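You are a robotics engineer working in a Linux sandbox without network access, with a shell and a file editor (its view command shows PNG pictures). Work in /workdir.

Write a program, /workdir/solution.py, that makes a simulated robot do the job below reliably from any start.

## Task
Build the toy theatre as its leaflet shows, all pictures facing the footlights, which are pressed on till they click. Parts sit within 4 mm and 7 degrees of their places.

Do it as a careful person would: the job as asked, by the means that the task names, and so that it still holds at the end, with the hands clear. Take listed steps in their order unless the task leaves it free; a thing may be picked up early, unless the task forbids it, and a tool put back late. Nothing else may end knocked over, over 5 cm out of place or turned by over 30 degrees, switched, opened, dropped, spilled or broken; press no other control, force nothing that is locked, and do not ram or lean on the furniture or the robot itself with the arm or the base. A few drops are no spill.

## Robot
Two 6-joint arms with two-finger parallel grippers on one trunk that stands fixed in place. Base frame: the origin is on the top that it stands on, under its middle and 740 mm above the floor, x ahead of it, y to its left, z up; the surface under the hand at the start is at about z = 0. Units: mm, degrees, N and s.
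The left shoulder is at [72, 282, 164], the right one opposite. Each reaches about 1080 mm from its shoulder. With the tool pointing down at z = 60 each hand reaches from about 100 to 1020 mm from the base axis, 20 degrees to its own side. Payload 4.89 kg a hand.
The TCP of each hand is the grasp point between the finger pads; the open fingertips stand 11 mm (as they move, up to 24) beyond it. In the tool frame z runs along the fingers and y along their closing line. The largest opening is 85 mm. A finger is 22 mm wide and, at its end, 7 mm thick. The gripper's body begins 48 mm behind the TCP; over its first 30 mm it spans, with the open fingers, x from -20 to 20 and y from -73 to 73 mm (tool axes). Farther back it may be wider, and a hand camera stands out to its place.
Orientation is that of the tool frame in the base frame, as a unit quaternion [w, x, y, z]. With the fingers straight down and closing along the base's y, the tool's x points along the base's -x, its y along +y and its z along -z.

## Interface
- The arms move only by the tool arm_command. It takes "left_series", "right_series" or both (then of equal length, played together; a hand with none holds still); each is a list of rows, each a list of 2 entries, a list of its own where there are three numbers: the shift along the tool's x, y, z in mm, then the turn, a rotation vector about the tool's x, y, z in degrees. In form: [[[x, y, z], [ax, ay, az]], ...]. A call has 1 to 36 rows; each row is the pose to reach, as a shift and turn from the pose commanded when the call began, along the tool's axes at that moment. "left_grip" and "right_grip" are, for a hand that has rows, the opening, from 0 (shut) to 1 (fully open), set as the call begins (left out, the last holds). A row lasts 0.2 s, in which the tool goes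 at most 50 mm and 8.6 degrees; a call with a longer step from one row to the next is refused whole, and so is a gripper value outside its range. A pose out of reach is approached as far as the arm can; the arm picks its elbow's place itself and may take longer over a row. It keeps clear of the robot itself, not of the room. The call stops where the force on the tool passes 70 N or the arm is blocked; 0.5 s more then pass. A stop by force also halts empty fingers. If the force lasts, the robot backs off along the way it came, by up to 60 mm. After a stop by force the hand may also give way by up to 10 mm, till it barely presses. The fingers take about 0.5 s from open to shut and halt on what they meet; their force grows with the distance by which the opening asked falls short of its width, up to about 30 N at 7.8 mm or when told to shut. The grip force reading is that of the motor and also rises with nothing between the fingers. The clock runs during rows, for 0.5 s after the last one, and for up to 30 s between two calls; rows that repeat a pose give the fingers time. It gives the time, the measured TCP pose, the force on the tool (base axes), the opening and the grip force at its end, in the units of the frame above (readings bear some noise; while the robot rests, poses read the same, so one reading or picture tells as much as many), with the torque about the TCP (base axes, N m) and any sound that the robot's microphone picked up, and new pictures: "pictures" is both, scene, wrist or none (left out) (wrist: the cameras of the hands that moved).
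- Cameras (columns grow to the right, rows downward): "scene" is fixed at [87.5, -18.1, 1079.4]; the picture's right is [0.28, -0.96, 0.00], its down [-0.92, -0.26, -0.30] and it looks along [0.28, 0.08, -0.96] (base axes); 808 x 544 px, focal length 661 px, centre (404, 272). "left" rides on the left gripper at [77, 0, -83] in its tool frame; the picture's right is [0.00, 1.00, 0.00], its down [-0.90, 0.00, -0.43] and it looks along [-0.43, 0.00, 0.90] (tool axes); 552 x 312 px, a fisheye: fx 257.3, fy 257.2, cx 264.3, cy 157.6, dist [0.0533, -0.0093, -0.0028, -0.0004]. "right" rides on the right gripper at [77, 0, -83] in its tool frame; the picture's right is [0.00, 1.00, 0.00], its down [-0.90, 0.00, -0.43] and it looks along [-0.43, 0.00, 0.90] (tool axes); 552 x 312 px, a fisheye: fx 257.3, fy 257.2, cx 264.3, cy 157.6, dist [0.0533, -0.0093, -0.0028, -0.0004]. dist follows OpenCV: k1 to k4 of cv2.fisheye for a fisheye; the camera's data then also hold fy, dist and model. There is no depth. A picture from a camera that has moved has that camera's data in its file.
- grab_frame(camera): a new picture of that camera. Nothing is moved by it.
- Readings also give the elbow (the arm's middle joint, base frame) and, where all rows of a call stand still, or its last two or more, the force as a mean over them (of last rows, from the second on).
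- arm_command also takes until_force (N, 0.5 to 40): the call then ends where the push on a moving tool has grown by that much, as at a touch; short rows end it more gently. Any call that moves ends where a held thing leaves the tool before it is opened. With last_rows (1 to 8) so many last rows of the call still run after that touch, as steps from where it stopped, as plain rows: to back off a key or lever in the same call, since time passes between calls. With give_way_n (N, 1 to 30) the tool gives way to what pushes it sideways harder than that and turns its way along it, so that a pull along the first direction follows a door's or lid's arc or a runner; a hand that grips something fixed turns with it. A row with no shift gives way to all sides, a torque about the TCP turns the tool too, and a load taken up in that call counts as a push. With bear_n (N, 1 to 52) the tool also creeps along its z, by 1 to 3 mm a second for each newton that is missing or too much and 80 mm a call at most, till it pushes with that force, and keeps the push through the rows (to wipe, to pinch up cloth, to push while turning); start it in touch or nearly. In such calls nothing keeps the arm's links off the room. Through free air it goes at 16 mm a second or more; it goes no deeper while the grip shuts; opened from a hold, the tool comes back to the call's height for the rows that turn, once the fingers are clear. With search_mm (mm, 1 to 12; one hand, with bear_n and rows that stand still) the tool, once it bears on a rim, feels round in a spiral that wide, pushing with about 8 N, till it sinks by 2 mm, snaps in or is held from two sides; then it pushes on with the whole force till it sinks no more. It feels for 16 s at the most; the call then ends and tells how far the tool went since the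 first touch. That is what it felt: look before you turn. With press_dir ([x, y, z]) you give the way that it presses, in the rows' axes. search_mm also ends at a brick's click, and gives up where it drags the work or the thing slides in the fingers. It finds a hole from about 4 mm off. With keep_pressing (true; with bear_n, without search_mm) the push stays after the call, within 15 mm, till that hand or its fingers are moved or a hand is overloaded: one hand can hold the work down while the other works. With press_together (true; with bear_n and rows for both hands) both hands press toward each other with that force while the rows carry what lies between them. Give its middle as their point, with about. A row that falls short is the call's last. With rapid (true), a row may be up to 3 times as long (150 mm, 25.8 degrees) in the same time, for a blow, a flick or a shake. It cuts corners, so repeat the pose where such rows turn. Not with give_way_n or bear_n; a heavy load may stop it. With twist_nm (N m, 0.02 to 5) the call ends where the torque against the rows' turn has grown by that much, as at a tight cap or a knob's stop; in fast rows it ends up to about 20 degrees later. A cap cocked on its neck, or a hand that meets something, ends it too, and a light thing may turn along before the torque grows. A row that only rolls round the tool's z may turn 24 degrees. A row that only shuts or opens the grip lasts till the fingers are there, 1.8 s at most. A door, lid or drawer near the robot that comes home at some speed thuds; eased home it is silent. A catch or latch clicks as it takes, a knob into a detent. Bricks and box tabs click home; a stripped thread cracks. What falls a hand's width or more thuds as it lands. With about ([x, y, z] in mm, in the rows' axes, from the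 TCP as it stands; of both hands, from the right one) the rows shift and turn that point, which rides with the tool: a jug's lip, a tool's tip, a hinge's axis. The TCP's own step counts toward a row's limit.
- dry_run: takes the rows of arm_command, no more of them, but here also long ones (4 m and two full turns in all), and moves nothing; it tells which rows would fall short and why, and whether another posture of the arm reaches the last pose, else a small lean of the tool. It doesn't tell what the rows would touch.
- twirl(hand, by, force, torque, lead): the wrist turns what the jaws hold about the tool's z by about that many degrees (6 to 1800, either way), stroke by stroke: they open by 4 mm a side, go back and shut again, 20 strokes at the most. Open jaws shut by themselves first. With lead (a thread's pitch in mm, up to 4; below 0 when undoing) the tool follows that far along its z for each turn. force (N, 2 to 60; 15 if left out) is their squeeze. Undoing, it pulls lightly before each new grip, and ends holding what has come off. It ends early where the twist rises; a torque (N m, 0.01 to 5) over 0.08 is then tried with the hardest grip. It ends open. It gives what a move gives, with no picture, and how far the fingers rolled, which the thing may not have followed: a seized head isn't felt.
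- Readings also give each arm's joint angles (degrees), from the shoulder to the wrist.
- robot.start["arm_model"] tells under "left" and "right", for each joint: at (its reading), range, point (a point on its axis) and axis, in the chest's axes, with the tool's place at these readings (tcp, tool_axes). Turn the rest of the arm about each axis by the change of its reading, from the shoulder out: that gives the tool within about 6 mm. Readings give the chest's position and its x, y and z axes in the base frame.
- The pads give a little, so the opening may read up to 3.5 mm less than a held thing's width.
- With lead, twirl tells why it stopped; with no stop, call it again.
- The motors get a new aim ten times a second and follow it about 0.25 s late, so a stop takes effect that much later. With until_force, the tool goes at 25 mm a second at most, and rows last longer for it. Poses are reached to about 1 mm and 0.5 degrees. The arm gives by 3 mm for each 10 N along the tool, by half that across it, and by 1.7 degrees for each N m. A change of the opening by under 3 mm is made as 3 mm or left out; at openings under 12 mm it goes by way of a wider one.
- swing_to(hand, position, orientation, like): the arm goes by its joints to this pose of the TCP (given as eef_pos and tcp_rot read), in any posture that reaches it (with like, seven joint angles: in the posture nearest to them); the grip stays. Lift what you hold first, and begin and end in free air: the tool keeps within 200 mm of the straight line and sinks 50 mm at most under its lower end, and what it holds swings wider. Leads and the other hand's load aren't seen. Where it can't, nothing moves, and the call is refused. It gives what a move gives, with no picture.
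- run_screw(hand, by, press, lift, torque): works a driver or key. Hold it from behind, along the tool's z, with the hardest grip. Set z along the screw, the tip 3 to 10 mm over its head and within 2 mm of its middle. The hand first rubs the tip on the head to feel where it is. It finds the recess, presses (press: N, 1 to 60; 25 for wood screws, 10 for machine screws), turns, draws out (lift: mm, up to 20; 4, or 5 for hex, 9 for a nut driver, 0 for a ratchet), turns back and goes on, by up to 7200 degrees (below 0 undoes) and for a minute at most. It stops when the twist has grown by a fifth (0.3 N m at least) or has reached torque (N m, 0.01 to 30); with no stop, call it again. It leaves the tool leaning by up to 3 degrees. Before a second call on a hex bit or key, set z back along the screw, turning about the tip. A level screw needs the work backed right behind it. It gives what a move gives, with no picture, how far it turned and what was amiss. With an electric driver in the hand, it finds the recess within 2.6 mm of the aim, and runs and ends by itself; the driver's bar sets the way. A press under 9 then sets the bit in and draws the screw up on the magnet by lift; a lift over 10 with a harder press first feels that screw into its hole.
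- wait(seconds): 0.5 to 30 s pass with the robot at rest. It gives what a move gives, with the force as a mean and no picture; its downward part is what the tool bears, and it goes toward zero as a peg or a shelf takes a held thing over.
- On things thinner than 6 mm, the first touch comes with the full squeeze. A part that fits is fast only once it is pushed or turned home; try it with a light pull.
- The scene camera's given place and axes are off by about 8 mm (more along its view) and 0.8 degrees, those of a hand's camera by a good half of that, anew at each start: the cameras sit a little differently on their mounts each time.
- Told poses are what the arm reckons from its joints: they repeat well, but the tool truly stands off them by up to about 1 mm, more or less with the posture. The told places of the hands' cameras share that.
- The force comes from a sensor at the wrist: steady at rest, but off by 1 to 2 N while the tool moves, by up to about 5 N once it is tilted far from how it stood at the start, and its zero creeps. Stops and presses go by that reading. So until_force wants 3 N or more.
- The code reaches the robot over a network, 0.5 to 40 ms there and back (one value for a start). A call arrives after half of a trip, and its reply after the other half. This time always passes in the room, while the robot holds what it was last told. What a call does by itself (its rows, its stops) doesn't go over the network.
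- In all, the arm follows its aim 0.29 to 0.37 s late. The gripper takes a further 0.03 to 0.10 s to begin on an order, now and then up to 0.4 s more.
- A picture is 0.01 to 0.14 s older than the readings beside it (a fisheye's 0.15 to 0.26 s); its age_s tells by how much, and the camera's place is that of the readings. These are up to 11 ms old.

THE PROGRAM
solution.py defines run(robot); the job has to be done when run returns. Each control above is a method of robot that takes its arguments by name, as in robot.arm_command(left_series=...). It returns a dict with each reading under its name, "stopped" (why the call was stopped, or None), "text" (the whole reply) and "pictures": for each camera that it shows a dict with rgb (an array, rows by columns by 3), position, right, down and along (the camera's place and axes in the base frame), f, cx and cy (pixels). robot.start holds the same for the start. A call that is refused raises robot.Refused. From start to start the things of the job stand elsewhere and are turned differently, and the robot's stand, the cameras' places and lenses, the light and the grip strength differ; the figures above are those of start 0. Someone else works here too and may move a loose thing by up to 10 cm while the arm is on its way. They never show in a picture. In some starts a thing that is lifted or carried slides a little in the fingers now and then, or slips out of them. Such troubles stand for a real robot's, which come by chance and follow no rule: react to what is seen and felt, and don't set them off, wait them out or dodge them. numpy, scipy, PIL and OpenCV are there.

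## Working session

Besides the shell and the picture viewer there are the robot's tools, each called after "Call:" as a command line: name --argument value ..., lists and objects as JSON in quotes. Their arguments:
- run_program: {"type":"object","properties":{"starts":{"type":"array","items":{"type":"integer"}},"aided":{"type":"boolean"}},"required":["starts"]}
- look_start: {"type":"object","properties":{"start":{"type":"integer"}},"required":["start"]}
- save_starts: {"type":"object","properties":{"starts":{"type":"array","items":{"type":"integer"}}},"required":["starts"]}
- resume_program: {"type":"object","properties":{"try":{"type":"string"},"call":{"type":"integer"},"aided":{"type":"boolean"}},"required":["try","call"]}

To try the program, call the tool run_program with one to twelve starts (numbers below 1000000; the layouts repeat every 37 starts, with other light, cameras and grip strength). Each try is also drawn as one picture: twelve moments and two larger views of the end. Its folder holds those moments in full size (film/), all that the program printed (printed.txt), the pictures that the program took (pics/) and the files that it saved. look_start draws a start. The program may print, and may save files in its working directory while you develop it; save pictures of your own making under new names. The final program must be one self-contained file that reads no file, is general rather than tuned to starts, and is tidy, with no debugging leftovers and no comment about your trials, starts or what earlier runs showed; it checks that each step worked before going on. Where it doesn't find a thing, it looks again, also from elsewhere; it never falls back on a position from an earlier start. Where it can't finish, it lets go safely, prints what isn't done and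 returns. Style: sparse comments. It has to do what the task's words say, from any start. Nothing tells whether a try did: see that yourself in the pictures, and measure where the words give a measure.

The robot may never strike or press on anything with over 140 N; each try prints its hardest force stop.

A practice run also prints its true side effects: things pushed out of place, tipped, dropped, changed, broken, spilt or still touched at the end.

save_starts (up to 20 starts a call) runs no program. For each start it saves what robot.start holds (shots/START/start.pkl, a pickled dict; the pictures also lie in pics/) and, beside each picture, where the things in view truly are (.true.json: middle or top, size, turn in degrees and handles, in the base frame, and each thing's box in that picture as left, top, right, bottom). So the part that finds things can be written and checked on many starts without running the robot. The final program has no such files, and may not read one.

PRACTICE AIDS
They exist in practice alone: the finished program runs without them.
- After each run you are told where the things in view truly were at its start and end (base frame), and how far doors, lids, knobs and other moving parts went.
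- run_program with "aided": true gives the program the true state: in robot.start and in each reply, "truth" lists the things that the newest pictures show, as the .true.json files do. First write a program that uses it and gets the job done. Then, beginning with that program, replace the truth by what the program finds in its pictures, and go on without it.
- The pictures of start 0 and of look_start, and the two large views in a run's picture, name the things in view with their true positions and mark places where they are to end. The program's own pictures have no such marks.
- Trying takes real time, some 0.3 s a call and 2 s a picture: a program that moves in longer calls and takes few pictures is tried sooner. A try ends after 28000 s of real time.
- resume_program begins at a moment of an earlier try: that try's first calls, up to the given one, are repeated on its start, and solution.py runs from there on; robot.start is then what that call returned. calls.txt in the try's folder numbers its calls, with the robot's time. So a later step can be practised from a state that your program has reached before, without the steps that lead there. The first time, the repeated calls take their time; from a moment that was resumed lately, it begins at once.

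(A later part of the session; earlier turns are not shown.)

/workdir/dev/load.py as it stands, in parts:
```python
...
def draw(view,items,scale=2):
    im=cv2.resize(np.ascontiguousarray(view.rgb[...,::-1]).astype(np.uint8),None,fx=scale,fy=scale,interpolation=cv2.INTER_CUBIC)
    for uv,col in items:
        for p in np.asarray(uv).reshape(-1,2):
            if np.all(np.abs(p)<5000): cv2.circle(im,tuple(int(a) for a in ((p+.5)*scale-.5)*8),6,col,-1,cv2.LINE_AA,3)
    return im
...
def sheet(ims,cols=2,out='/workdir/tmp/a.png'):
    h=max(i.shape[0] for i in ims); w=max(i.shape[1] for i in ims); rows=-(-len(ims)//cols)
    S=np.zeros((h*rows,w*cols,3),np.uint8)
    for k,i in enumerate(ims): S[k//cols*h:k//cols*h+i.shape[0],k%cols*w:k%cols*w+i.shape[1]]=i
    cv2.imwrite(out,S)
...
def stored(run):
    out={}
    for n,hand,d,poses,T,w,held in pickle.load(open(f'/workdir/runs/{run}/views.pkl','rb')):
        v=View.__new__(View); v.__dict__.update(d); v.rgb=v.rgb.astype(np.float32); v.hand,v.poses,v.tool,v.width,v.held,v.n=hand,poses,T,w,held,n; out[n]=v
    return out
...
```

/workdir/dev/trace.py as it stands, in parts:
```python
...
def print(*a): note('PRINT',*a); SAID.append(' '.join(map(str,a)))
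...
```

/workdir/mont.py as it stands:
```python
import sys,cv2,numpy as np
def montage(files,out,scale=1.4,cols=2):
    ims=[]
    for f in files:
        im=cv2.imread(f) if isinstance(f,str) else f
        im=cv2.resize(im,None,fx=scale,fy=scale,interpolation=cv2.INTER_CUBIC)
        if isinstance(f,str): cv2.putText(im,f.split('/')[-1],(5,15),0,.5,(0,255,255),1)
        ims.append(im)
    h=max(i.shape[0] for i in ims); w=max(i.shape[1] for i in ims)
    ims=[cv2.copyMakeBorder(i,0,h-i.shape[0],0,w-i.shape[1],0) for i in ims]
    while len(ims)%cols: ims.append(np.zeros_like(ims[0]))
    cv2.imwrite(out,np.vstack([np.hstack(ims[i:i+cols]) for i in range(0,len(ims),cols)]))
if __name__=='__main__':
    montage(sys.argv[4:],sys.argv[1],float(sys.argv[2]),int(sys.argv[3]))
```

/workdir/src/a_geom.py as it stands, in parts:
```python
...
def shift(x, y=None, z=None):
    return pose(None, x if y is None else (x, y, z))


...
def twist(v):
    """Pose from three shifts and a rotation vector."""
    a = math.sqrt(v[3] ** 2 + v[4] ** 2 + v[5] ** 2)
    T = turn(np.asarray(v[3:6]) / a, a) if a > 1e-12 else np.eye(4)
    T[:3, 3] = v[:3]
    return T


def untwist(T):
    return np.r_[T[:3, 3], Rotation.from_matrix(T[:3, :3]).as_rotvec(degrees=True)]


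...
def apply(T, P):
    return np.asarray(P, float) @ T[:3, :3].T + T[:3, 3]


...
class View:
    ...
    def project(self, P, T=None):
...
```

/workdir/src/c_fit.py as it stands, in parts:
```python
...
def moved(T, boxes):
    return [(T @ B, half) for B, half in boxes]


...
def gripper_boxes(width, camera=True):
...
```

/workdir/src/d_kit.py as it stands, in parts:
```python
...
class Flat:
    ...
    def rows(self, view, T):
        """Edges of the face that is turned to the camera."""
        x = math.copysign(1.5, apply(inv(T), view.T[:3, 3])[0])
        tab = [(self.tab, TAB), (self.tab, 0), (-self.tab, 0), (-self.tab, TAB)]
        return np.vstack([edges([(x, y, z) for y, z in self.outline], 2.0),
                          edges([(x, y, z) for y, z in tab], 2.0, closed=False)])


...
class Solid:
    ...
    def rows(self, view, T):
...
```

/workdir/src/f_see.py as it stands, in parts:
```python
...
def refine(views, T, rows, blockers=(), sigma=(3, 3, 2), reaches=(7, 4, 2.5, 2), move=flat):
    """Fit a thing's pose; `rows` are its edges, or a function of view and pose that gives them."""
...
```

```bash
cd /workdir && grep -n "SNAP header" -A60 runs/018_start26/calls.log | cut -c1-220 | sed 's/ M\[[^]]*\]//' | sed '/SNAP finial/q'; grep -h "confirm" runs/018_start*/calls.log | awk '{k=$4; if($5!="=>")k=k" "$5; a[k]=a[k]" "$NF} END{for(k in a)print k":"a[k]}'
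```

```text
609:# SNAP header at call 288
610-289 t678.4 arm_ {'right_series': '24r [251.8, 37.3, 71.9, 9.2, -1.3, 161.7]', 'pictures': 'wrist'} -> [232.6, -320.1, 116.8] w31.7 F[0.3, -0.1, -0.1] 
611-290 t680.8 arm_ {'right_series': '8r [-5.8, 14.2, 1.0, 5.1, 0.0, 44.7]', 'pictures': 'wrist'} -> [248.3, -321.6, 115.9] w31.7 F[0.4, 0.4, -0.3] 
612-# fit_header 2v T(239.0,-339.0,0.0|y108.0 t0) => [T(237.6,-344.3,8.4|y111.2 t1) 0.92]
613-# painted_side 2v => -1.00
614-# find header => [T(237.6,-344.3,8.4|y-68.8 t1) loose header 47]
615-291 t686.3 arm_ {'right_series': '20r [-19.8, 4.1, 17.9, 6.4, 7.9, -138.3]', 'right_grip': 0.21176470588235294, 'pictures': 'wrist'} -> [241.8, -342.5, 100.6] w17.6 F[1.0, -0.2, -0.4] 
616-# refine 1v T(237.6,-344.3,8.4|y-68.8 t1) => [T(238.0,-344.1,8.4|y-69.0 t1) 0.99]
617-# > take right loose header 47 T(242.3,-342.1,45.3|y-159.1 t168)
618-292 t687.2 arm_ {'right_series': '1r [-0.4, 0.1, -0.1, -0.0, -0.0, 0.3]'} -> [241.8, -342.5, 100.7] w17.6 F[0.7, -0.2, -0.3] 
619-293 t690.2 arm_ {'right_series': '12r [-11.3, 0.4, 53.9, 0.0, 0.0, 0.0]', 'until_force': 8} -> [242.5, -342.6, 45.2] w17.6 F[0.5, 0.2, -0.1] 
620-294 t691.1 arm_ {'right_series': '1r [0.0, 0.1, -0.0, 0.0, -0.0, 0.0]'} -> [242.5, -342.6, 45.2] w17.6 F[0.4, 0.0, 0.1] 
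621-295 t692.8 arm_ {'right_series': '4r [0.0, 0.0, 0.0, 0.0, 0.0, 0.0]', 'right_grip': 0.0} -> [242.7, -342.4, 45.5] w3.8 F[0.3, -0.1, 0.2] 
622-296 t694.3 arm_ {'right_series': '4r [7.3, -0.3, -35.3, 0.0, 0.0, 0.0]'} -> [241.3, -342.4, 80.0] w3.8 F[-1.0, -3.8, -5.6] 
623-# > insert right header
624-297 t698.7 arm_ {'right_series': '16r [-170.6, 326.6, -157.1, 13.9, 0.2, -67.5]', 'pictures': 'wrist'} -> [311.2, 34.6, 197.4] w3.8 F[0.2, -0.2, -0.7] 
625-# refine 1v T(348.4,29.5,0.0|y-0.1 t0) => [T(348.9,29.1,0.0|y-0.1 t0) 0.96]
626-# refine 1v T(348.9,29.1,0.0|y-0.1 t0) => [T(349.0,29.1,0.0|y-0.1 t0) 0.95]
627-# refine 1v T(348.9,29.1,0.0|y-0.1 t0) => [T(348.8,29.1,0.0|y-0.1 t0) 0.98]
628-298 t699.8 arm_ {'right_series': '2r [0.2, 39.7, 0.0, -0.0, 0.0, 0.0]'} -> [272.3, 35.0, 197.5] w3.8 F[0.7, 0.2, -0.6] 
629-299 t701.1 arm_ {'right_series': '3r [-0.1, 0.8, 0.8, -0.1, -0.0, 0.0]', 'until_force': 10, 'pictures': 'wrist'} -> [270.9, 34.8, 197.1] w3.8 F[1.2, 0.1, 0.1] 
630-#    err [-0.0, 0.1, 35.0, -0.3, -0.0, -0.0]
631-# refine 1v T(348.9,29.1,0.0|y-0.1 t0) => [T(348.8,28.9,0.0|y0.0 t0) 1.00]
632-# refine 1v T(348.8,28.9,0.0|y0.0 t0) => [T(348.8,28.9,0.0|y0.0 t0) 1.00]
633-300 t702.0 arm_ {'right_series': '1r [0.1, 0.1, 2.1, 0.0, -0.0, -0.2]'} -> [270.7, 34.6, 195.5] w3.8 F[1.0, 0.0, 1.0] 
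634-301 t702.9 arm_ {'right_series': '1r [0.1, -0.0, 0.1, 0.0, -0.1, -0.0]'} -> [270.7, 34.6, 195.4] w3.8 F[1.2, 0.2, 0.8] 
635-302 t703.8 arm_ {'right_series': '1r [0.1, -0.0, 0.1, 0.0, -0.1, -0.0]'} -> [270.8, 33.6, 194.1] w3.8 F[1.1, 0.0, 0.1] 
636-303 t708.0 arm_ {'right_series': '19r [-7.6, -0.0, 35.2, 0.0, 0.0, 0.0]', 'until_force': 4} -> [271.3, 34.2, 165.1] w3.8 F[1.0, 0.2, -0.9] stopped in row 18 (right hand): the force on the tool ch
637-#    err [0.5, 0.2, 3.0, 0.1, 0.0, 0.4]
638-304 t709.9 arm_ {'right_series': '6r [-2.1, -0.0, 9.8, 0.0, 0.0, 0.0]', 'until_force': 10} -> [271.2, 35.0, 161.9] w3.8 F[1.5, 0.5, 1.6] stopped in row 6 (right hand): the force on the tool chan
639-#    err [0.4, 0.6, -0.1, -0.4, 0.0, 0.0]
640-305 t711.5 arm_ {'right_series': '4r [0.0, 0.0, 0.0, 0.0, 0.0, 0.0]', 'right_grip': 0.18823529411764706} -> [270.9, 34.6, 161.6] w16.0 F[0.1, -0.3, -0.1] 
641-306 t713.4 arm_ {'right_series': '6r [10.6, 0.0, -49.0, 0.0, 0.0, 0.0]', 'pictures': 'wrist'} -> [270.9, 34.1, 211.8] w16.0 F[0.0, -0.5, -0.6] 
642-# confirm right header => 0.16
643-# PRINT header: in place
644-# SNAP finial 1 at call 306
fir tree: 0.52 0.39 0.80 0.92 0.93 0.07 0.84 0.78
hills: 0.54 0.23 0.45 0.29 0.11 0.90 0.48 0.06
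finial: 0.55 0.83 0.54 0.60 0.77 0.73 0.67 0.56 0.71
footlight: 0.90 0.83 0.20 0.16 0.80 0.68 0.87 0.60 0.83 0.76 0.65 0.27 0.31 0.43 0.17 0.93
pillar: 0.84 0.83 0.71 0.78 0.73 0.79 0.71 0.92 0.50 0.72 0.64 0.80 0.72 0.57 0.45
houses: 0.11 0.60 0.88 0.35 0.64 0.59 0.51 0.08
lighthouse: 0.25 0.18 0.65 0.65 0.23 0.90 0.57 0.23
boat: 0.59 0.85 0.13 0.35 0.17 0.68 0.41 0.86
whale: 0.54 0.62 0.45 0.56 0.57 0.59 0.34 0.87
sky: 0.64 0.68 0.92 0.40 0.05 0.64 0.77
clock tower: 0.36 0.39 0.26 0.30 0.78 0.17 0.86 0.29
header: 0.75 0.35 0.93 0.16 0.45 0.65 0.51
waves: 0.10 0.13 0.89 0.08 0.91 0.35 0.09 0.23
```

```bash
cd /workdir && cat > dev/v1.py <<'EOF'
exec(open('/workdir/dev/load.py').read())
run=sys.argv[1]; V=stored(run); ims=[]
for n in map(int,sys.argv[2:]):
    v=V[n]; items=[]
    ims.append(draw(v,items,1.6))
sheet(ims,2)
EOF
rm -f tmp/a.png; python dev/v1.py 018_start26 291 297 299 306
```

```text
(no output)
```

View /workdir/tmp/a.png

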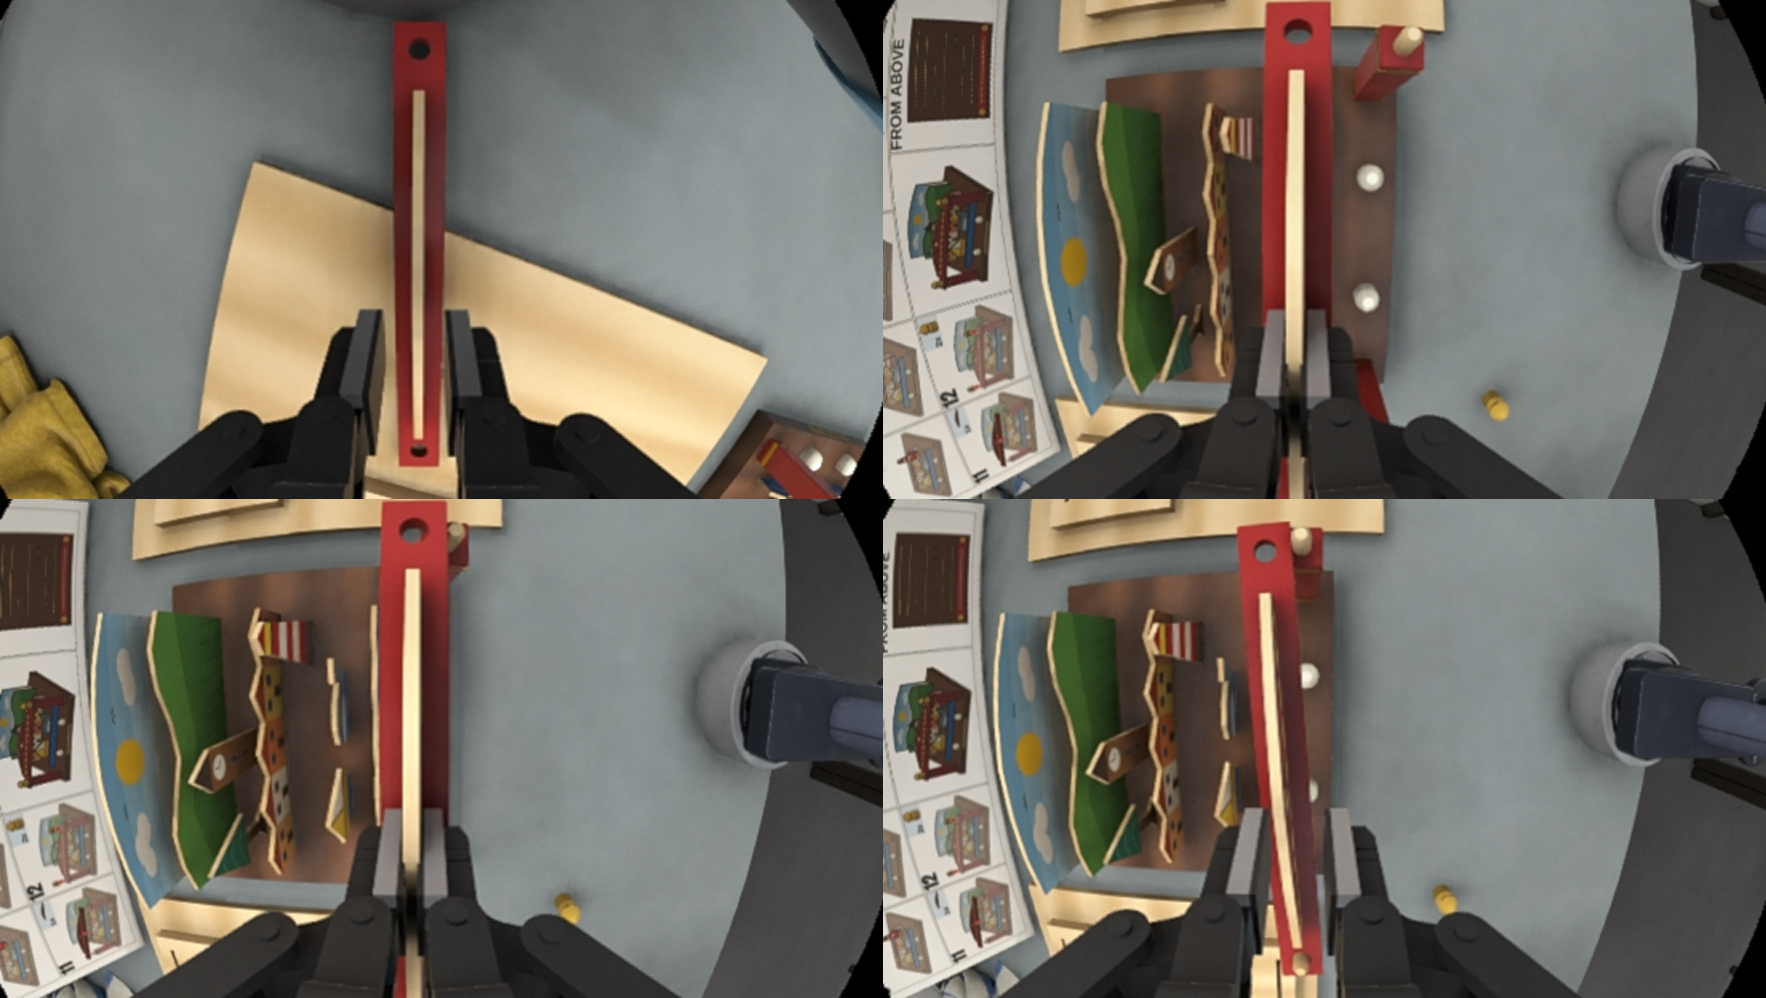

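```bash
cd /workdir && cat > dev/x11.py <<'EOF'
exec(open('/workdir/dev/load.py').read())
import re,time
def inhand(v,held):
    w=copy.copy(v); w.blockers=moved(v.tool,gripper_boxes(v.width,False))
    G=inv(held)[:3,3]; pivot=shift(apply(inv(held),(0,0,13)))
    move=lambda y,z,a,x,b,c: pivot@twist([x,y,z,a,b,c])@inv(pivot)
    res=[]
    for a in (0,-4,4,-8,8,-12,12):
      for z in (0,-6):
        T=v.tool@held@move(0,z,a,0,0,0)
        for reaches in ((10,6,4),(3,2)):
            T,share=refine([w],T,HEADER.rows,(),(3,5,4,1,1,1),reaches,move)
        res.append((share,untwist(inv(v.tool@held)@T).round(1),T))
    res.sort(key=lambda r:-r[0]); return res
for run in sys.argv[1:]:
    V=stored(run); log=open(f'/workdir/runs/{run}/calls.log').read()
    if '> insert right header' not in log and '> insert left header' not in log: continue
    part=log[log.index('SNAP header'):]; part=part[:part.index('confirm')] if 'confirm' in part else part
    part=part[part.index('> insert'):]
    for n in [int(m) for m in re.findall(r'^(\d+) t.*pictures',part,re.M)][:-1]:
        if n in V and V[n].width<8 and V[n].width>2:
            r=inhand(V[n],V[n].held); print(run,n,*[f'{s:.2f}{x}' for s,x,_ in r[:2]],'| worst %.2f'%r[-1][0])
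EOF
OMP_NUM_THREADS=1 python dev/x11.py 018_start{26,31,0,4,15,18,7}
```

```text
018_start26 297 1.00[  0.9 -12.   -5.4   9.1  -0.2  -0.4] 1.00[ 1.   2.7 -3.3  8.8 -0.2 -0.4] | worst 0.82
018_start26 299 0.92[ 0.6  2.9 -2.4  9.  -0.1 -0. ] 0.92[ 0.6  3.1 -2.3  9.1 -0.1 -0. ] | worst 0.70
018_start31 300 1.00[  0.1  -2.9 -18.1   1.1  -0.    0.2] 1.00[  0.1  -7.6 -18.8   0.3  -0.    0.2] | worst 0.92
018_start31 302 0.95[ 1.7 -2.4 -2.6  1.8 -0.6  0.2] 0.92[ 0.8  2.1 -9.9  3.6 -0.2  0.2] | worst 0.76
018_start31 309 0.93[ 1.2  2.3 -5.   4.  -0.3  0. ] 0.92[ 1.2  1.3 -5.3  3.8 -0.3  0. ] | worst 0.79
018_start31 323 0.98[ -0.3  -2.6 -16.7  -4.8   0.1   0.2] 0.98[ -0.3  -1.6 -16.9  -4.9   0.1   0.2] | worst 0.88
018_start31 324 0.99[  0.2  -3.7 -14.9  -4.3  -0.    0.2] 0.99[  0.2  -3.  -14.7  -4.1  -0.    0.2] | worst 0.89
018_start31 326 0.98[ 1.5 -0.7 -8.3 -0.6 -0.5 -0.4] 0.98[ 1.5 -0.1 -8.3 -0.6 -0.5 -0.4] | worst 0.78
018_start31 334 0.97[ 1.7 -0.1  0.3  5.  -0.6 -0.1] 0.96[ 1.7  0.2  0.3  4.9 -0.6 -0.1] | worst 0.88
018_start31 344 1.00[  1.2 -11.6   3.5   2.   -0.5  -0. ] 0.99[ 1.2 -9.   5.1  4.1 -0.5 -0.1] | worst 0.90
018_start31 352 0.98[ 0.9 -2.8  9.6  1.2 -0.4 -0.3] 0.98[ 0.9 -3.3  9.7  1.3 -0.4 -0.3] | worst 0.90
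018_start31 360 0.92[ 1.   3.2  6.   4.8 -0.6  0.2] 0.91[ 1.   3.3  4.1  2.7 -0.6  0.2] | worst 0.83
018_start31 370 1.00[ 0.7 -7.2 -0.7 -0.1 -0.3  0.3] 1.00[ 0.7 -1.2 -0.4  0.2 -0.3  0.3] | worst 0.88
018_start31 372 1.00[ 0.3 -2.   0.3  0.5 -0.1  0.2] 1.00[ 0.3 -6.9 -0.3 -0.2 -0.1  0.2] | worst 0.89
018_start31 383 1.00[-0.  -3.5  0.1  0.4  0.   0.3] 1.00[-0.  -8.3 -0.5 -0.3  0.   0.3] | worst 0.89
018_start31 385 0.92[ 0.7 -8.9  4.1  0.5 -0.3  0.1] 0.92[ 0.7  2.7  5.4  1.8 -0.3  0.1] | worst 0.83
018_start0 283 1.00[ 0.6 -0.  -2.1 -0.5 -0.2 -0.4] 1.00[ 0.6  0.1 -2.2 -0.6 -0.2 -0.4] | worst 0.97
018_start0 285 1.00[ 0.2  0.  -0.5  0.1 -0.  -0.2] 1.00[ 0.2 -0.  -0.6 -0.  -0.1 -0.3] | worst 0.96
018_start4 274 0.97[ 1.   0.  -1.7  3.  -0.   0.3] 0.95[ 0.5 -0.6  6.5 -1.4 -0.1  0. ] | worst 0.75
018_start4 276 0.99[ 0.7 -0.9  4.9 -0.2 -0.1  0. ] 0.99[ 0.7 -1.   4.8 -0.2 -0.1  0. ] | worst 0.62
018_start4 281 0.99[ 0.6 -1.   4.9 -0.2 -0.   0. ] 0.99[ 0.6 -1.   4.9 -0.1  0.   0. ] | worst 0.65
018_start15 267 0.99[ 0.5  0.1  1.1  0.5 -0.1 -0.2] 0.99[ 0.5 -3.7  1.   0.4 -0.1 -0.2] | worst 0.90
018_start15 269 0.98[ 0.  -0.6 -2.6 -1.8  0.  -0. ] 0.97[ 0.  -0.3 -2.7 -1.9 -0.  -0. ] | worst 0.81
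018_start18 400 0.94[-0.1  7.5  1.6 -0.9 -0.   0.2] 0.94[-0.  -1.1  2.  -1.3  0.   0.2] | worst 0.78
018_start18 402 0.83[ 0.2 -8.6  0.5 -0.1 -0.   0.3] 0.79[  0.1 -15.2   0.5  -0.    0.    0.2] | worst 0.62
018_start7 315 0.99[ 0.4 -6.3  0.6 -0.2 -0.1  0. ] 0.98[ 0.4  0.4  0.6 -0.  -0.1  0.1] | worst 0.78
018_start7 317 1.00[ 0.3  0.1 -1.7 -1.1 -0.1  0.2] 1.00[ 0.3  0.1 -1.8 -1.1 -0.1  0.2] | worst 0.80
```

```bash
cd /workdir && grep -n "SNAP header" -A40 runs/018_start31/calls.log | cut -c1-200 | sed 's/ M\[[^]]*\]//' | grep -v "refine" | cut -d- -f2- ; rm -f tmp/a.png; python dev/v1.py 018_start31 294 300 302 324 352 383 2>&1 | tail -1
```

```text
592:# SNAP header at call 289
290 t651.1 arm_ {'right_series': '12r [213.9, -266.0, 72.5, -3.2, -6.0, -57.9]', 'pictures': 'wrist'} -> [574.5, -307.6, 116.7] w32.0 F[0.7, 0.6, 1.2] 
291 t656.1 arm_ {'right_series': '21r [-38.7, -0.3, -29.2, 15.6, 3.3, 156.7]'} -> [547.8, -285.2, 149.7] w32.0 F[1.0, 0.4, 0.5] 
292 t657.7 arm_ {'right_series': '5r [7.4, 2.8, 33.1, 0.1, -1.6, 22.6]', 'pictures': 'wrist'} -> [543.6, -282.4, 116.5] w32.0 F[1.3, 0.1, 0.6] 
# fit_header 2v T(559.0,-295.0,0.0|y140.0 t0) => [T(563.1,-296.2,5.4|y140.4 t4) 0.93]
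# painted_side 2v => 1.00
# find header => [T(563.1,-296.2,5.4|y140.4 t4) loose header 16]
293 t661.3 arm_ {'right_series': '14r [-23.1, 3.2, 23.4, 9.1, 5.5, 89.2]', 'right_grip': 0.21176470588235294, 'pictures': 'wrist'} -> [565.4, -296.0, 96.0] w17.9 F[0.2, 0.5, 0.5] M[-0.07, 0.02, 0.
# > take right loose header 16 T(565.0,-296.5,40.3|y50.7 t176)
294 t662.1 arm_ {'right_series': '1r [-0.5, -0.0, 0.0, 0.0, 0.0, -0.2]'} -> [565.4, -297.1, 95.8] w17.9 F[0.4, 0.8, 0.7] 
295 t665.1 arm_ {'right_series': '12r [2.3, 2.4, 55.0, 0.0, 0.0, -0.0]', 'until_force': 8} -> [564.9, -297.0, 40.2] w17.9 F[1.0, 0.5, 0.4] 
296 t665.9 arm_ {'right_series': '1r [0.1, -0.0, -0.0, 0.0, 0.0, -0.0]'} -> [565.0, -297.0, 40.3] w17.9 F[1.0, 0.7, 0.8] 
297 t667.5 arm_ {'right_series': '4r [0.0, 0.0, 0.0, 0.0, 0.0, 0.0]', 'right_grip': 0.0} -> [565.3, -295.8, 40.3] w4.0 F[1.6, 0.4, 0.8] 
298 t668.9 arm_ {'right_series': '4r [-1.5, -1.7, -35.9, 0.0, 0.0, 0.0]'} -> [564.7, -296.4, 77.1] w4.0 F[0.7, 0.2, -0.7] 
# > insert right header
299 t675.4 arm_ {'right_series': '25r [124.1, -233.9, -114.2, -2.8, -3.1, -158.6]'} -> [470.3, -51.6, 196.9] w4.0 F[1.0, -0.2, -0.2] 
300 t677.8 arm_ {'right_series': '9r [23.6, 115.1, 0.5, 0.3, -0.9, -52.9]', 'pictures': 'wrist'} -> [392.8, 37.0, 196.0] w4.0 F[0.9, -0.7, 0.2] 
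301 t678.8 arm_ {'right_series': '2r [6.2, 38.5, -0.0, 0.0, 0.0, 0.2]'} -> [354.1, 35.7, 196.9] w4.0 F[1.5, 0.2, 1.4] 
302 t680.0 arm_ {'right_series': '3r [-0.3, -0.0, 1.3, -0.0, 0.0, 0.0]', 'until_force': 10, 'pictures': 'wrist'} -> [354.3, 35.7, 195.6] w4.0 F[1.2, 0.2, 1.4] 
#    err [0.2, -0.8, 35.6, -0.0, -0.2, 0.2]
303 t681.1 arm_ {'right_series': '1r [-0.3, 1.2, 2.1, -0.0, -0.0, -0.4]'} -> [352.9, 36.6, 193.0] w4.0 F[1.7, 0.5, 1.6] 
304 t683.6 arm_ {'right_series': '19r [0.0, -0.0, 37.0, 0.0, 0.0, 0.0]', 'until_force': 4} -> [353.8, 36.8, 179.0] w4.0 F[1.7, 0.1, 1.1] stopped in row 10 (right hand): the fo
#    err [0.6, 0.1, 19.0, -0.3, 0.1, 0.3]
305 t687.8 arm_ {'right_series': '18r [0.0, 0.0, 0.0, 0.0, 0.0, 0.0]', 'press_dir': [-0.0, -0.0, 1.0], 'bear_n': 4} -> [352.7, 37.0, 178.8] w4.0 F[2.6, 0.7, 4.4] 
#    err [-0.4, 0.3, 18.8, -0.0, -0.2, 0.1]
306 t688.9 arm_ {'right_series': '12r [0.0, 0.1, 23.3, 0.0, 0.0, 0.0]', 'until_force': 5} -> [353.4, 37.0, 178.7] w4.0 F[2.7, 0.2, 1.7] stopped in row 3 (right hand): the forc
#    err [0.2, 0.5, 18.7, 0.1, 0.0, 0.1]
307 t706.0 arm_ {'right_series': '2r [0.0, 0.0, 0.0, 0.0, 0.0, 0.0]', 'press_dir': [0.0, 0.003, 1.0], 'bear_n': 8, 'search_mm': 3} -> [353.5, 34.6, 178.3] w4.0 F[2.8, 1.5, 8.5]
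#    err [0.7, -1.9, 18.3, 0.1, -0.2, -0.4]
308 t707.3 arm_ {'right_series': '3r [-0.0, -0.0, -16.7, 0.0, 0.0, 0.0]'} -> [353.1, 34.9, 190.8] w4.0 F[1.7, 0.2, -0.9] 
309 t708.5 arm_ {'right_series': '3r [-1.9, 0.6, -3.6, -0.1, 0.1, -0.3]', 'until_force': 10, 'pictures': 'wrist'} -> [353.1, 36.6, 195.2] w4.0 F[0.8, 0.2, 0.7] 
#    err [-0.1, -0.2, 35.2, -0.2, 0.2, 0.5]
310 t709.4 arm_ {'right_series': '1r [-8.8, 0.1, 2.0, 0.0, -0.0, -0.1]'} -> [353.4, 45.2, 193.7] w4.0 F[1.6, -0.1, 2.8] 
KeyError: 294
```

```bash
cd /workdir && rm -f tmp/a.png; python dev/v1.py 018_start31 293 302 324 383 2>&1 | tail -1; sed -n '/^310 t/,/^390 t/p' runs/018_start31/calls.log | grep "err\|PRINT\|stopped" | sed 's/{.*until_force/UF/; s/{.*bear_n/B/; s/->.*F\[/F[/; s/ M\[.*//' | paste -sd' ' | sed 's/#    err/\n   /g' | cut -c1-110 | head -50
```

```text
312 t712.5 arm_ UF': 16} F[0.1, 0.6, 2.1] 
    [-0.4, 9.2, 25.8, 0.4, 0.3, 0.1] 317 t717.0 arm_ UF': 4} F[1.3, 0.6, 0.1] 
    [0.5, 0.2, 19.1, 0.2, 0.1, 0.1] 
    [-0.3, 0.2, 18.9, 0.2, 0.1, 0.1] 319 t722.3 arm_ UF': 5} F[1.3, -0.1, 2.0] 
    [0.6, 0.4, 19.0, 0.3, 0.2, 0.1] 
    [0.3, 0.5, 18.6, 0.0, -0.1, -0.6] 
    [-0.2, 0.3, 35.0, -0.0, -0.0, 0.2] 328 t754.7 arm_ UF': 16} F[1.8, 0.1, 2.3] 
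    [0.5, 8.4, 23.9, 0.0, -0.1, -0.0] 331 t758.6 arm_ UF': 4} F[1.4, -0.2, 1.3] 
    [0.8, 3.3, 9.4, 0.2, -0.1, -0.3] 332 t760.0 arm_ UF': 10} F[2.2, -0.5, 1.1] 
    [0.8, 2.5, 9.0, 0.1, 0.3, -0.0] 
    [-0.5, -0.1, 35.3, -0.2, -0.0, 0.3] 336 t766.0 arm_ UF': 16} F[0.1, 0.9, 2.4] 
    [0.1, 8.3, 26.0, -0.0, -0.0, 0.3] 339 t769.0 arm_ UF': 4} F[0.5, 0.1, 0.7] 
    [0.1, -2.9, 18.0, -0.1, 0.1, -0.3] 
    [-0.1, -2.6, 18.0, -0.0, -0.2, -0.3] 341 t774.4 arm_ UF': 5} F[0.6, 0.6, 1.0] 
    [0.0, -2.4, 18.0, -0.0, 0.0, -0.3] 
    [0.3, 4.1, 17.8, -0.0, -0.2, -0.2] 
    [-0.1, -0.1, 35.3, -0.2, -0.0, 0.3] 346 t797.9 arm_ UF': 16} F[0.9, 0.2, 3.0] 
    [0.6, 8.6, 17.9, -0.0, -0.0, 0.1] 349 t801.7 arm_ UF': 4} F[0.8, 0.1, 1.5] 
    [2.2, -0.7, 9.6, -0.4, -0.0, 0.1] 350 t803.1 arm_ UF': 10} F[0.6, 0.3, 2.2] 
    [1.9, 0.1, 9.5, -0.2, -0.0, 0.1] 
    [-0.3, 0.1, 35.3, -0.0, -0.0, 0.1] 354 t810.0 arm_ UF': 16} F[0.7, 0.6, 2.4] 
    [0.3, 8.6, 17.4, 0.4, 0.0, 0.1] 357 t814.0 arm_ UF': 4} F[0.8, 0.0, 1.4] 
    [-1.8, 0.1, 9.1, 0.3, 0.0, 0.1] 358 t815.4 arm_ UF': 10} F[0.7, -0.2, 1.4] 
    [-1.3, 0.5, 9.2, 0.4, -0.1, 0.1] 
    [0.2, -0.2, 35.3, -0.2, -0.0, 0.1] 362 t822.2 arm_ UF': 16} F[0.6, 0.3, 2.0] 
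    [-0.2, 8.3, 17.2, -0.2, -0.0, 0.2] 365 t825.1 arm_ UF': 4} F[0.7, 0.5, 0.6] 
    [-0.2, 5.4, 18.0, -0.2, -0.0, -0.3] 
    [-0.2, 5.2, 18.0, -0.0, 0.0, -0.3] 367 t830.5 arm_ UF': 5} F[0.8, 1.0, 1.5] 
    [0.1, 5.4, 18.0, -0.0, 0.0, -0.3] 
    [0.3, 12.3, 18.1, -0.0, -0.2, -0.3] 
    [0.4, -0.5, 34.1, -0.2, -0.0, -0.1] 374 t856.7 arm_ UF': 16} F[1.5, 0.2, 1.4] 
    [0.4, 9.0, 17.8, 0.4, -0.1, 0.0] 377 t859.8 arm_ UF': 4} F[0.8, -0.6, 0.5] 
    [0.5, -4.3, 18.0, 0.4, -0.1, -0.1] 
    [0.4, -5.0, 18.0, 0.1, 0.0, -0.1] 379 t865.0 arm_ UF': 5} F[1.4, 0.6, 1.3] 
    [0.2, -4.3, 18.1, 0.2, -0.1, -0.1] 
    [0.5, 1.9, 17.8, 0.2, -0.2, -0.1] # PRINT header: it does not go home 
    [1.4, 1.0, 76.4, 0.2, -0.1, -0.1] 
    [-0.0, -0.1, 35.5, -0.1, 0.2, -0.1] 387 t893.9 arm_ UF': 4} F[0.8, 0.5, 1.5] 
    [0.1, 0.0, 8.9, 0.3, 0.2, 0.1] 388 t896.2 arm_ UF': 10} F[0.3, 0.8, 1.4] 
    [-0.2, 0.5, -0.7, -0.1, 0.1, 0.1]
```

View /workdir/tmp/a.png

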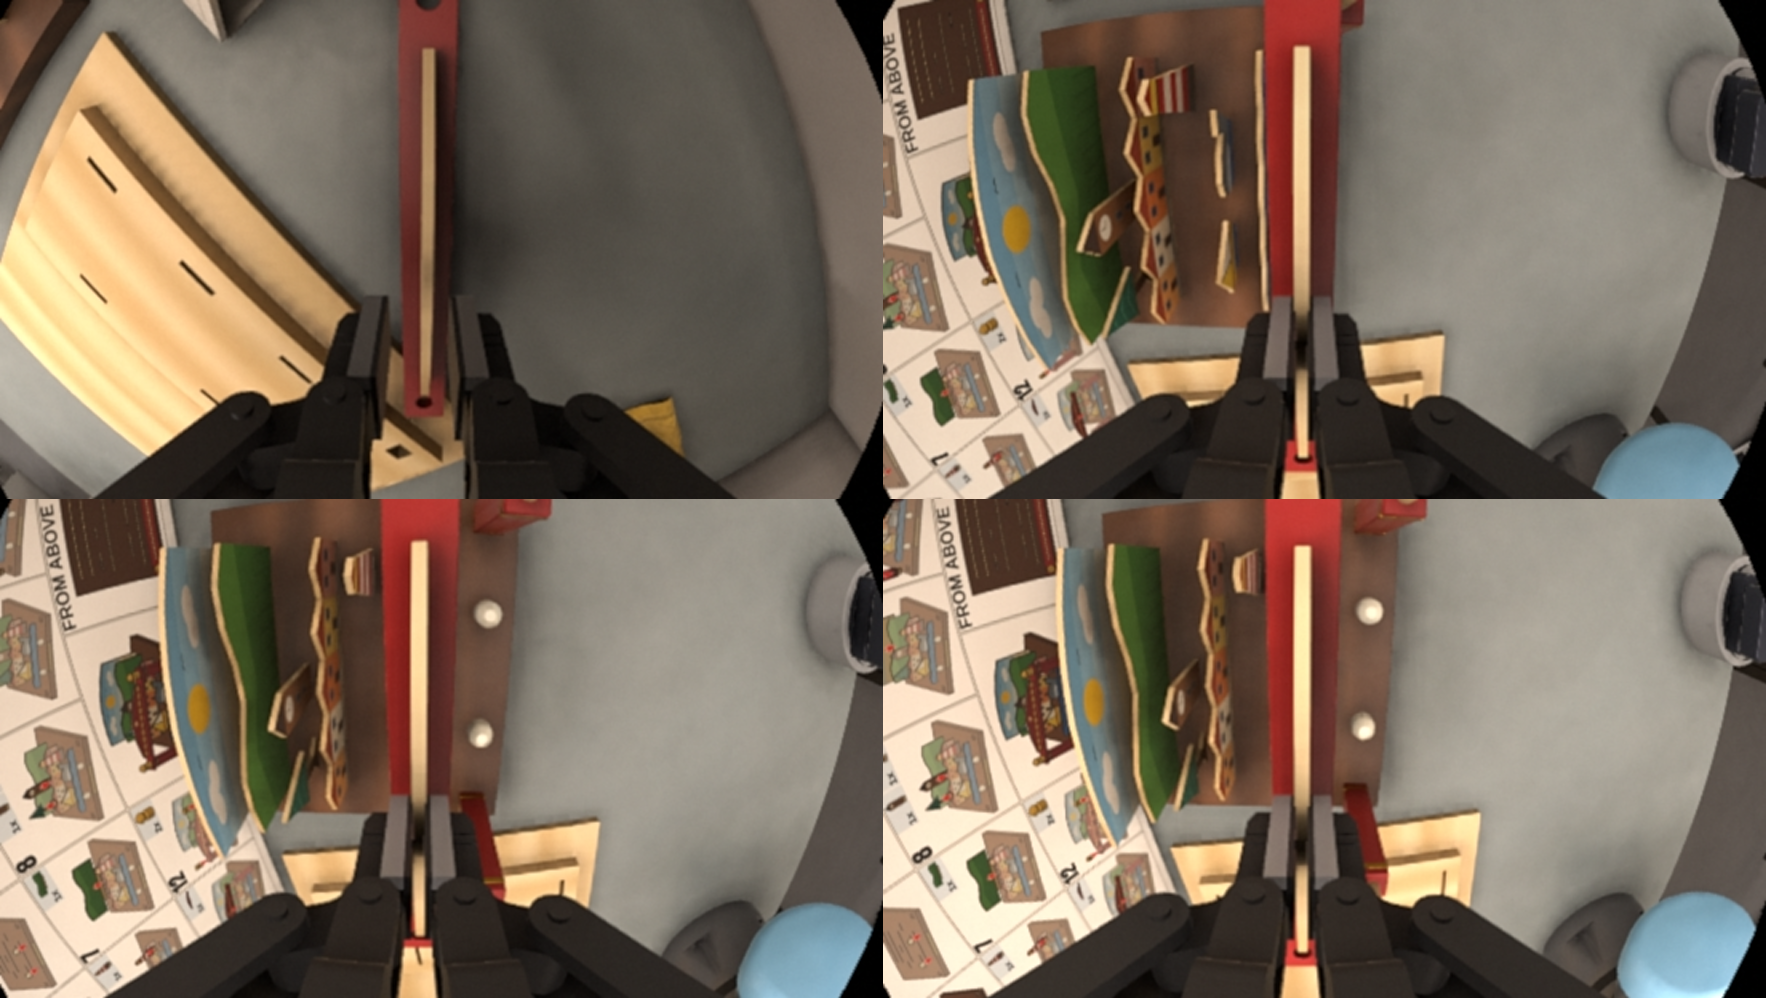

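```bash
cd /workdir && sed -n '/^310 t/,/^332 t/p' runs/018_start31/calls.log | grep -v refine | sed "s/'right_series': //; s/ M\[[^]]*\]//; s/the force on the tool changed/FC/; s/'press_dir[^]]*\]//" | cut -c1-215; python - <<'EOF'
exec(open('/workdir/dev/load.py').read())
V=stored('018_start31')
for n in (300,302,309,324,326,334,344,352,383): print(n,V[n].held[:3,3].round(1),V[n].tool[:3,3].round(1))
EOF
```

```text
310 t709.4 arm_ {'1r [-8.8, 0.1, 2.0, 0.0, -0.0, -0.1]'} -> [353.4, 45.2, 193.7] w4.0 F[1.6, -0.1, 2.8] 
311 t710.2 arm_ {'1r [-0.0, 0.0, 0.0, 0.0, 0.0, 0.0]'} -> [353.5, 45.1, 193.5] w4.0 F[1.7, 0.0, 2.7] 
312 t712.5 arm_ {'22r [0.0, 0.0, 43.5, 0.0, 0.0, 0.0]', 'until_force': 16} -> [354.1, 46.4, 185.8] w4.0 F[0.1, 0.6, 2.1] stopped in row 9 (right hand): FC by as much as was asked; the commanded pose now lies on the 
#    err [-0.4, 9.2, 25.8, 0.4, 0.3, 0.1]
313 t713.3 arm_ {'1r [0.4, -0.0, -3.9, 0.0, 0.1, 0.0]'} -> [353.9, 44.7, 189.9] w4.0 F[0.8, 0.8, 0.1] 
314 t714.0 arm_ {'1r [7.8, -0.0, 0.0, 0.0, 0.0, 0.0]'} -> [352.4, 37.1, 189.9] w4.0 F[0.3, 0.5, -0.4] 
315 t714.8 arm_ {'1r [-0.1, -0.3, 0.0, 0.0, 0.0, 0.0]'} -> [352.3, 37.2, 189.9] w4.0 F[0.2, 0.3, -0.4] 
316 t715.6 arm_ {'1r [-0.1, -0.4, 0.0, 0.0, 0.0, 0.0]'} -> [353.4, 37.0, 189.7] w4.0 F[0.1, 0.3, -0.3] 
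317 t717.0 arm_ {'13r [0.0, -0.0, 25.9, 0.0, 0.0, 0.0]', 'until_force': 4} -> [353.8, 37.5, 186.9] w4.0 F[1.3, 0.6, 0.1] stopped in row 4 (right hand): FC by as much as was asked; the commanded pose now lies on the 
#    err [0.5, 0.2, 19.1, 0.2, 0.1, 0.1]
318 t721.2 arm_ {'18r [0.0, 0.0, 0.0, 0.0, 0.0, 0.0]', , 'bear_n': 4} -> [353.0, 37.6, 186.7] w4.0 F[1.3, 0.9, 3.3] 
#    err [-0.3, 0.2, 18.9, 0.2, 0.1, 0.1]
319 t722.3 arm_ {'12r [0.1, -0.0, 23.4, 0.0, 0.0, 0.0]', 'until_force': 5} -> [354.0, 37.6, 186.8] w4.0 F[1.3, -0.1, 2.0] stopped in row 3 (right hand): FC by as much as was asked; the commanded pose now lies on the
#    err [0.6, 0.4, 19.0, 0.3, 0.2, 0.1]
320 t739.5 arm_ {'2r [0.0, 0.0, 0.0, 0.0, 0.0, 0.0]', , 'bear_n': 8, 'search_mm': 4} -> [353.5, 37.9, 186.4] w4.0 F[0.2, 0.4, 7.1] the right tool went since the first touch: [0.2, 0.8, -0.3]
#    err [0.3, 0.5, 18.6, 0.0, -0.1, -0.6]
321 t740.6 arm_ {'3r [-0.0, -0.0, -16.4, 0.0, 0.0, 0.0]'} -> [353.3, 37.8, 199.1] w4.0 F[0.3, 0.3, -0.4] 
# > relocate right stage
322 t741.6 arm_ {'2r [-0.1, -0.1, -70.3, 0.0, 0.0, 0.0]'} -> [353.0, 37.5, 269.9] w4.0 F[0.4, 0.3, -0.6] 
323 t745.1 arm_ {'13r [2.8, -50.5, -22.5, -9.7, 11.2, 82.0]', 'pictures': 'wrist'} -> [402.6, 28.9, 292.8] w4.0 F[0.5, 1.0, -0.3] 
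# match => [T(435.0,25.0,0.0|y-7.3 t0) 0.39]
# settle 1v T(435.0,25.0,0.0|y-7.3 t0) => [T(430.3,26.9,0.0|y-7.9 t0) 0.69]
324 t749.1 arm_ {'13r [-11.3, 8.5, 89.7, 9.6, -11.1, -81.4]', 'pictures': 'wrist'} -> [392.8, 37.3, 202.9] w4.0 F[0.7, 0.5, 0.6] 
325 t750.1 arm_ {'2r [5.5, 38.4, 0.0, 0.0, -0.0, 0.2]'} -> [353.9, 37.1, 202.9] w4.0 F[1.9, 0.5, 0.0] 
326 t751.3 arm_ {'3r [0.0, -0.0, 0.0, -0.0, -0.0, 0.0]', 'until_force': 10, 'pictures': 'wrist'} -> [354.0, 37.1, 202.8] w4.0 F[1.9, 0.8, 0.4] 
#    err [-0.2, 0.3, 35.0, -0.0, -0.0, 0.2]
327 t752.1 arm_ {'1r [-8.0, 1.0, 2.0, -0.0, -0.0, -0.2]'} -> [354.3, 44.3, 200.2] w4.0 F[2.1, -0.5, -0.4] 
328 t754.7 arm_ {'22r [0.0, 0.0, 42.4, 0.0, 0.0, 0.0]', 'until_force': 16} -> [354.8, 45.1, 191.7] w4.0 F[1.8, 0.1, 2.3] stopped in row 10 (right hand): FC by as much as was asked; the commanded pose now lies on the
#    err [0.5, 8.4, 23.9, 0.0, -0.1, -0.0]
329 t755.5 arm_ {'1r [-0.1, 0.0, -4.0, -0.0, -0.0, 0.0]'} -> [354.0, 44.8, 195.2] w4.0 F[2.0, 0.1, -0.3] 
330 t756.3 arm_ {'1r [5.5, -0.0, -0.1, -0.0, -0.0, -0.0]'} -> [353.7, 39.9, 195.6] w4.0 F[1.4, 0.0, 0.2] 
331 t758.6 arm_ {'13r [0.0, -0.0, 25.9, 0.0, 0.0, 0.0]', 'until_force': 4} -> [354.4, 39.9, 183.1] w4.0 F[1.4, -0.2, 1.3] stopped in row 9 (right hand): FC by as much as was asked; the commanded pose now lies on the
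#    err [0.8, 3.3, 9.4, 0.2, -0.1, -0.3]
332 t760.0 arm_ {'9r [0.0, 0.0, 16.4, 0.0, 0.0, 0.0]', 'until_force': 10} -> [354.6, 39.2, 182.7] w4.0 F[2.2, -0.5, 1.1] stopped in row 5 (right hand): FC by as much as was asked; the commanded pose now lies on the 
300 [-0.7  0.  35. ] [392.8  37.  196. ]
302 [-0.7  0.  35. ] [354.3  35.7 195.6]
309 [-0.7  0.  35. ] [353.1  36.6 195.2]
324 [-0.7  0.  42.8] [392.8  37.3 202.9]
326 [-0.7  0.  42.8] [354.   37.1 202.8]
334 [-0.7  0.  48.7] [352.7  37.1 209. ]
344 [-0.7  0.  56.7] [353.   37.1 217. ]
352 [-0.7  0.  56.6] [352.6  36.7 216.9]
383 [-0.7  0.  55. ] [394.1  37.7 214.7]
```

```bash
cd /workdir && cat > dev/v2.py <<'EOF'
exec(open('/workdir/dev/load.py').read())
V=stored('018_start31'); ims=[]
for n in (302,326,352,385):
    v=V[n]; T=v.tool@v.held; rows=HEADER.rows(v,T); 
    ims.append(draw(v,[(v.project(apply(T,rows[::3,:3])),(0,255,0))],2)[:,350:750])
sheet(ims,4)
EOF
rm -f tmp/a.png; python dev/v2.py
```

```text
(no output)
```

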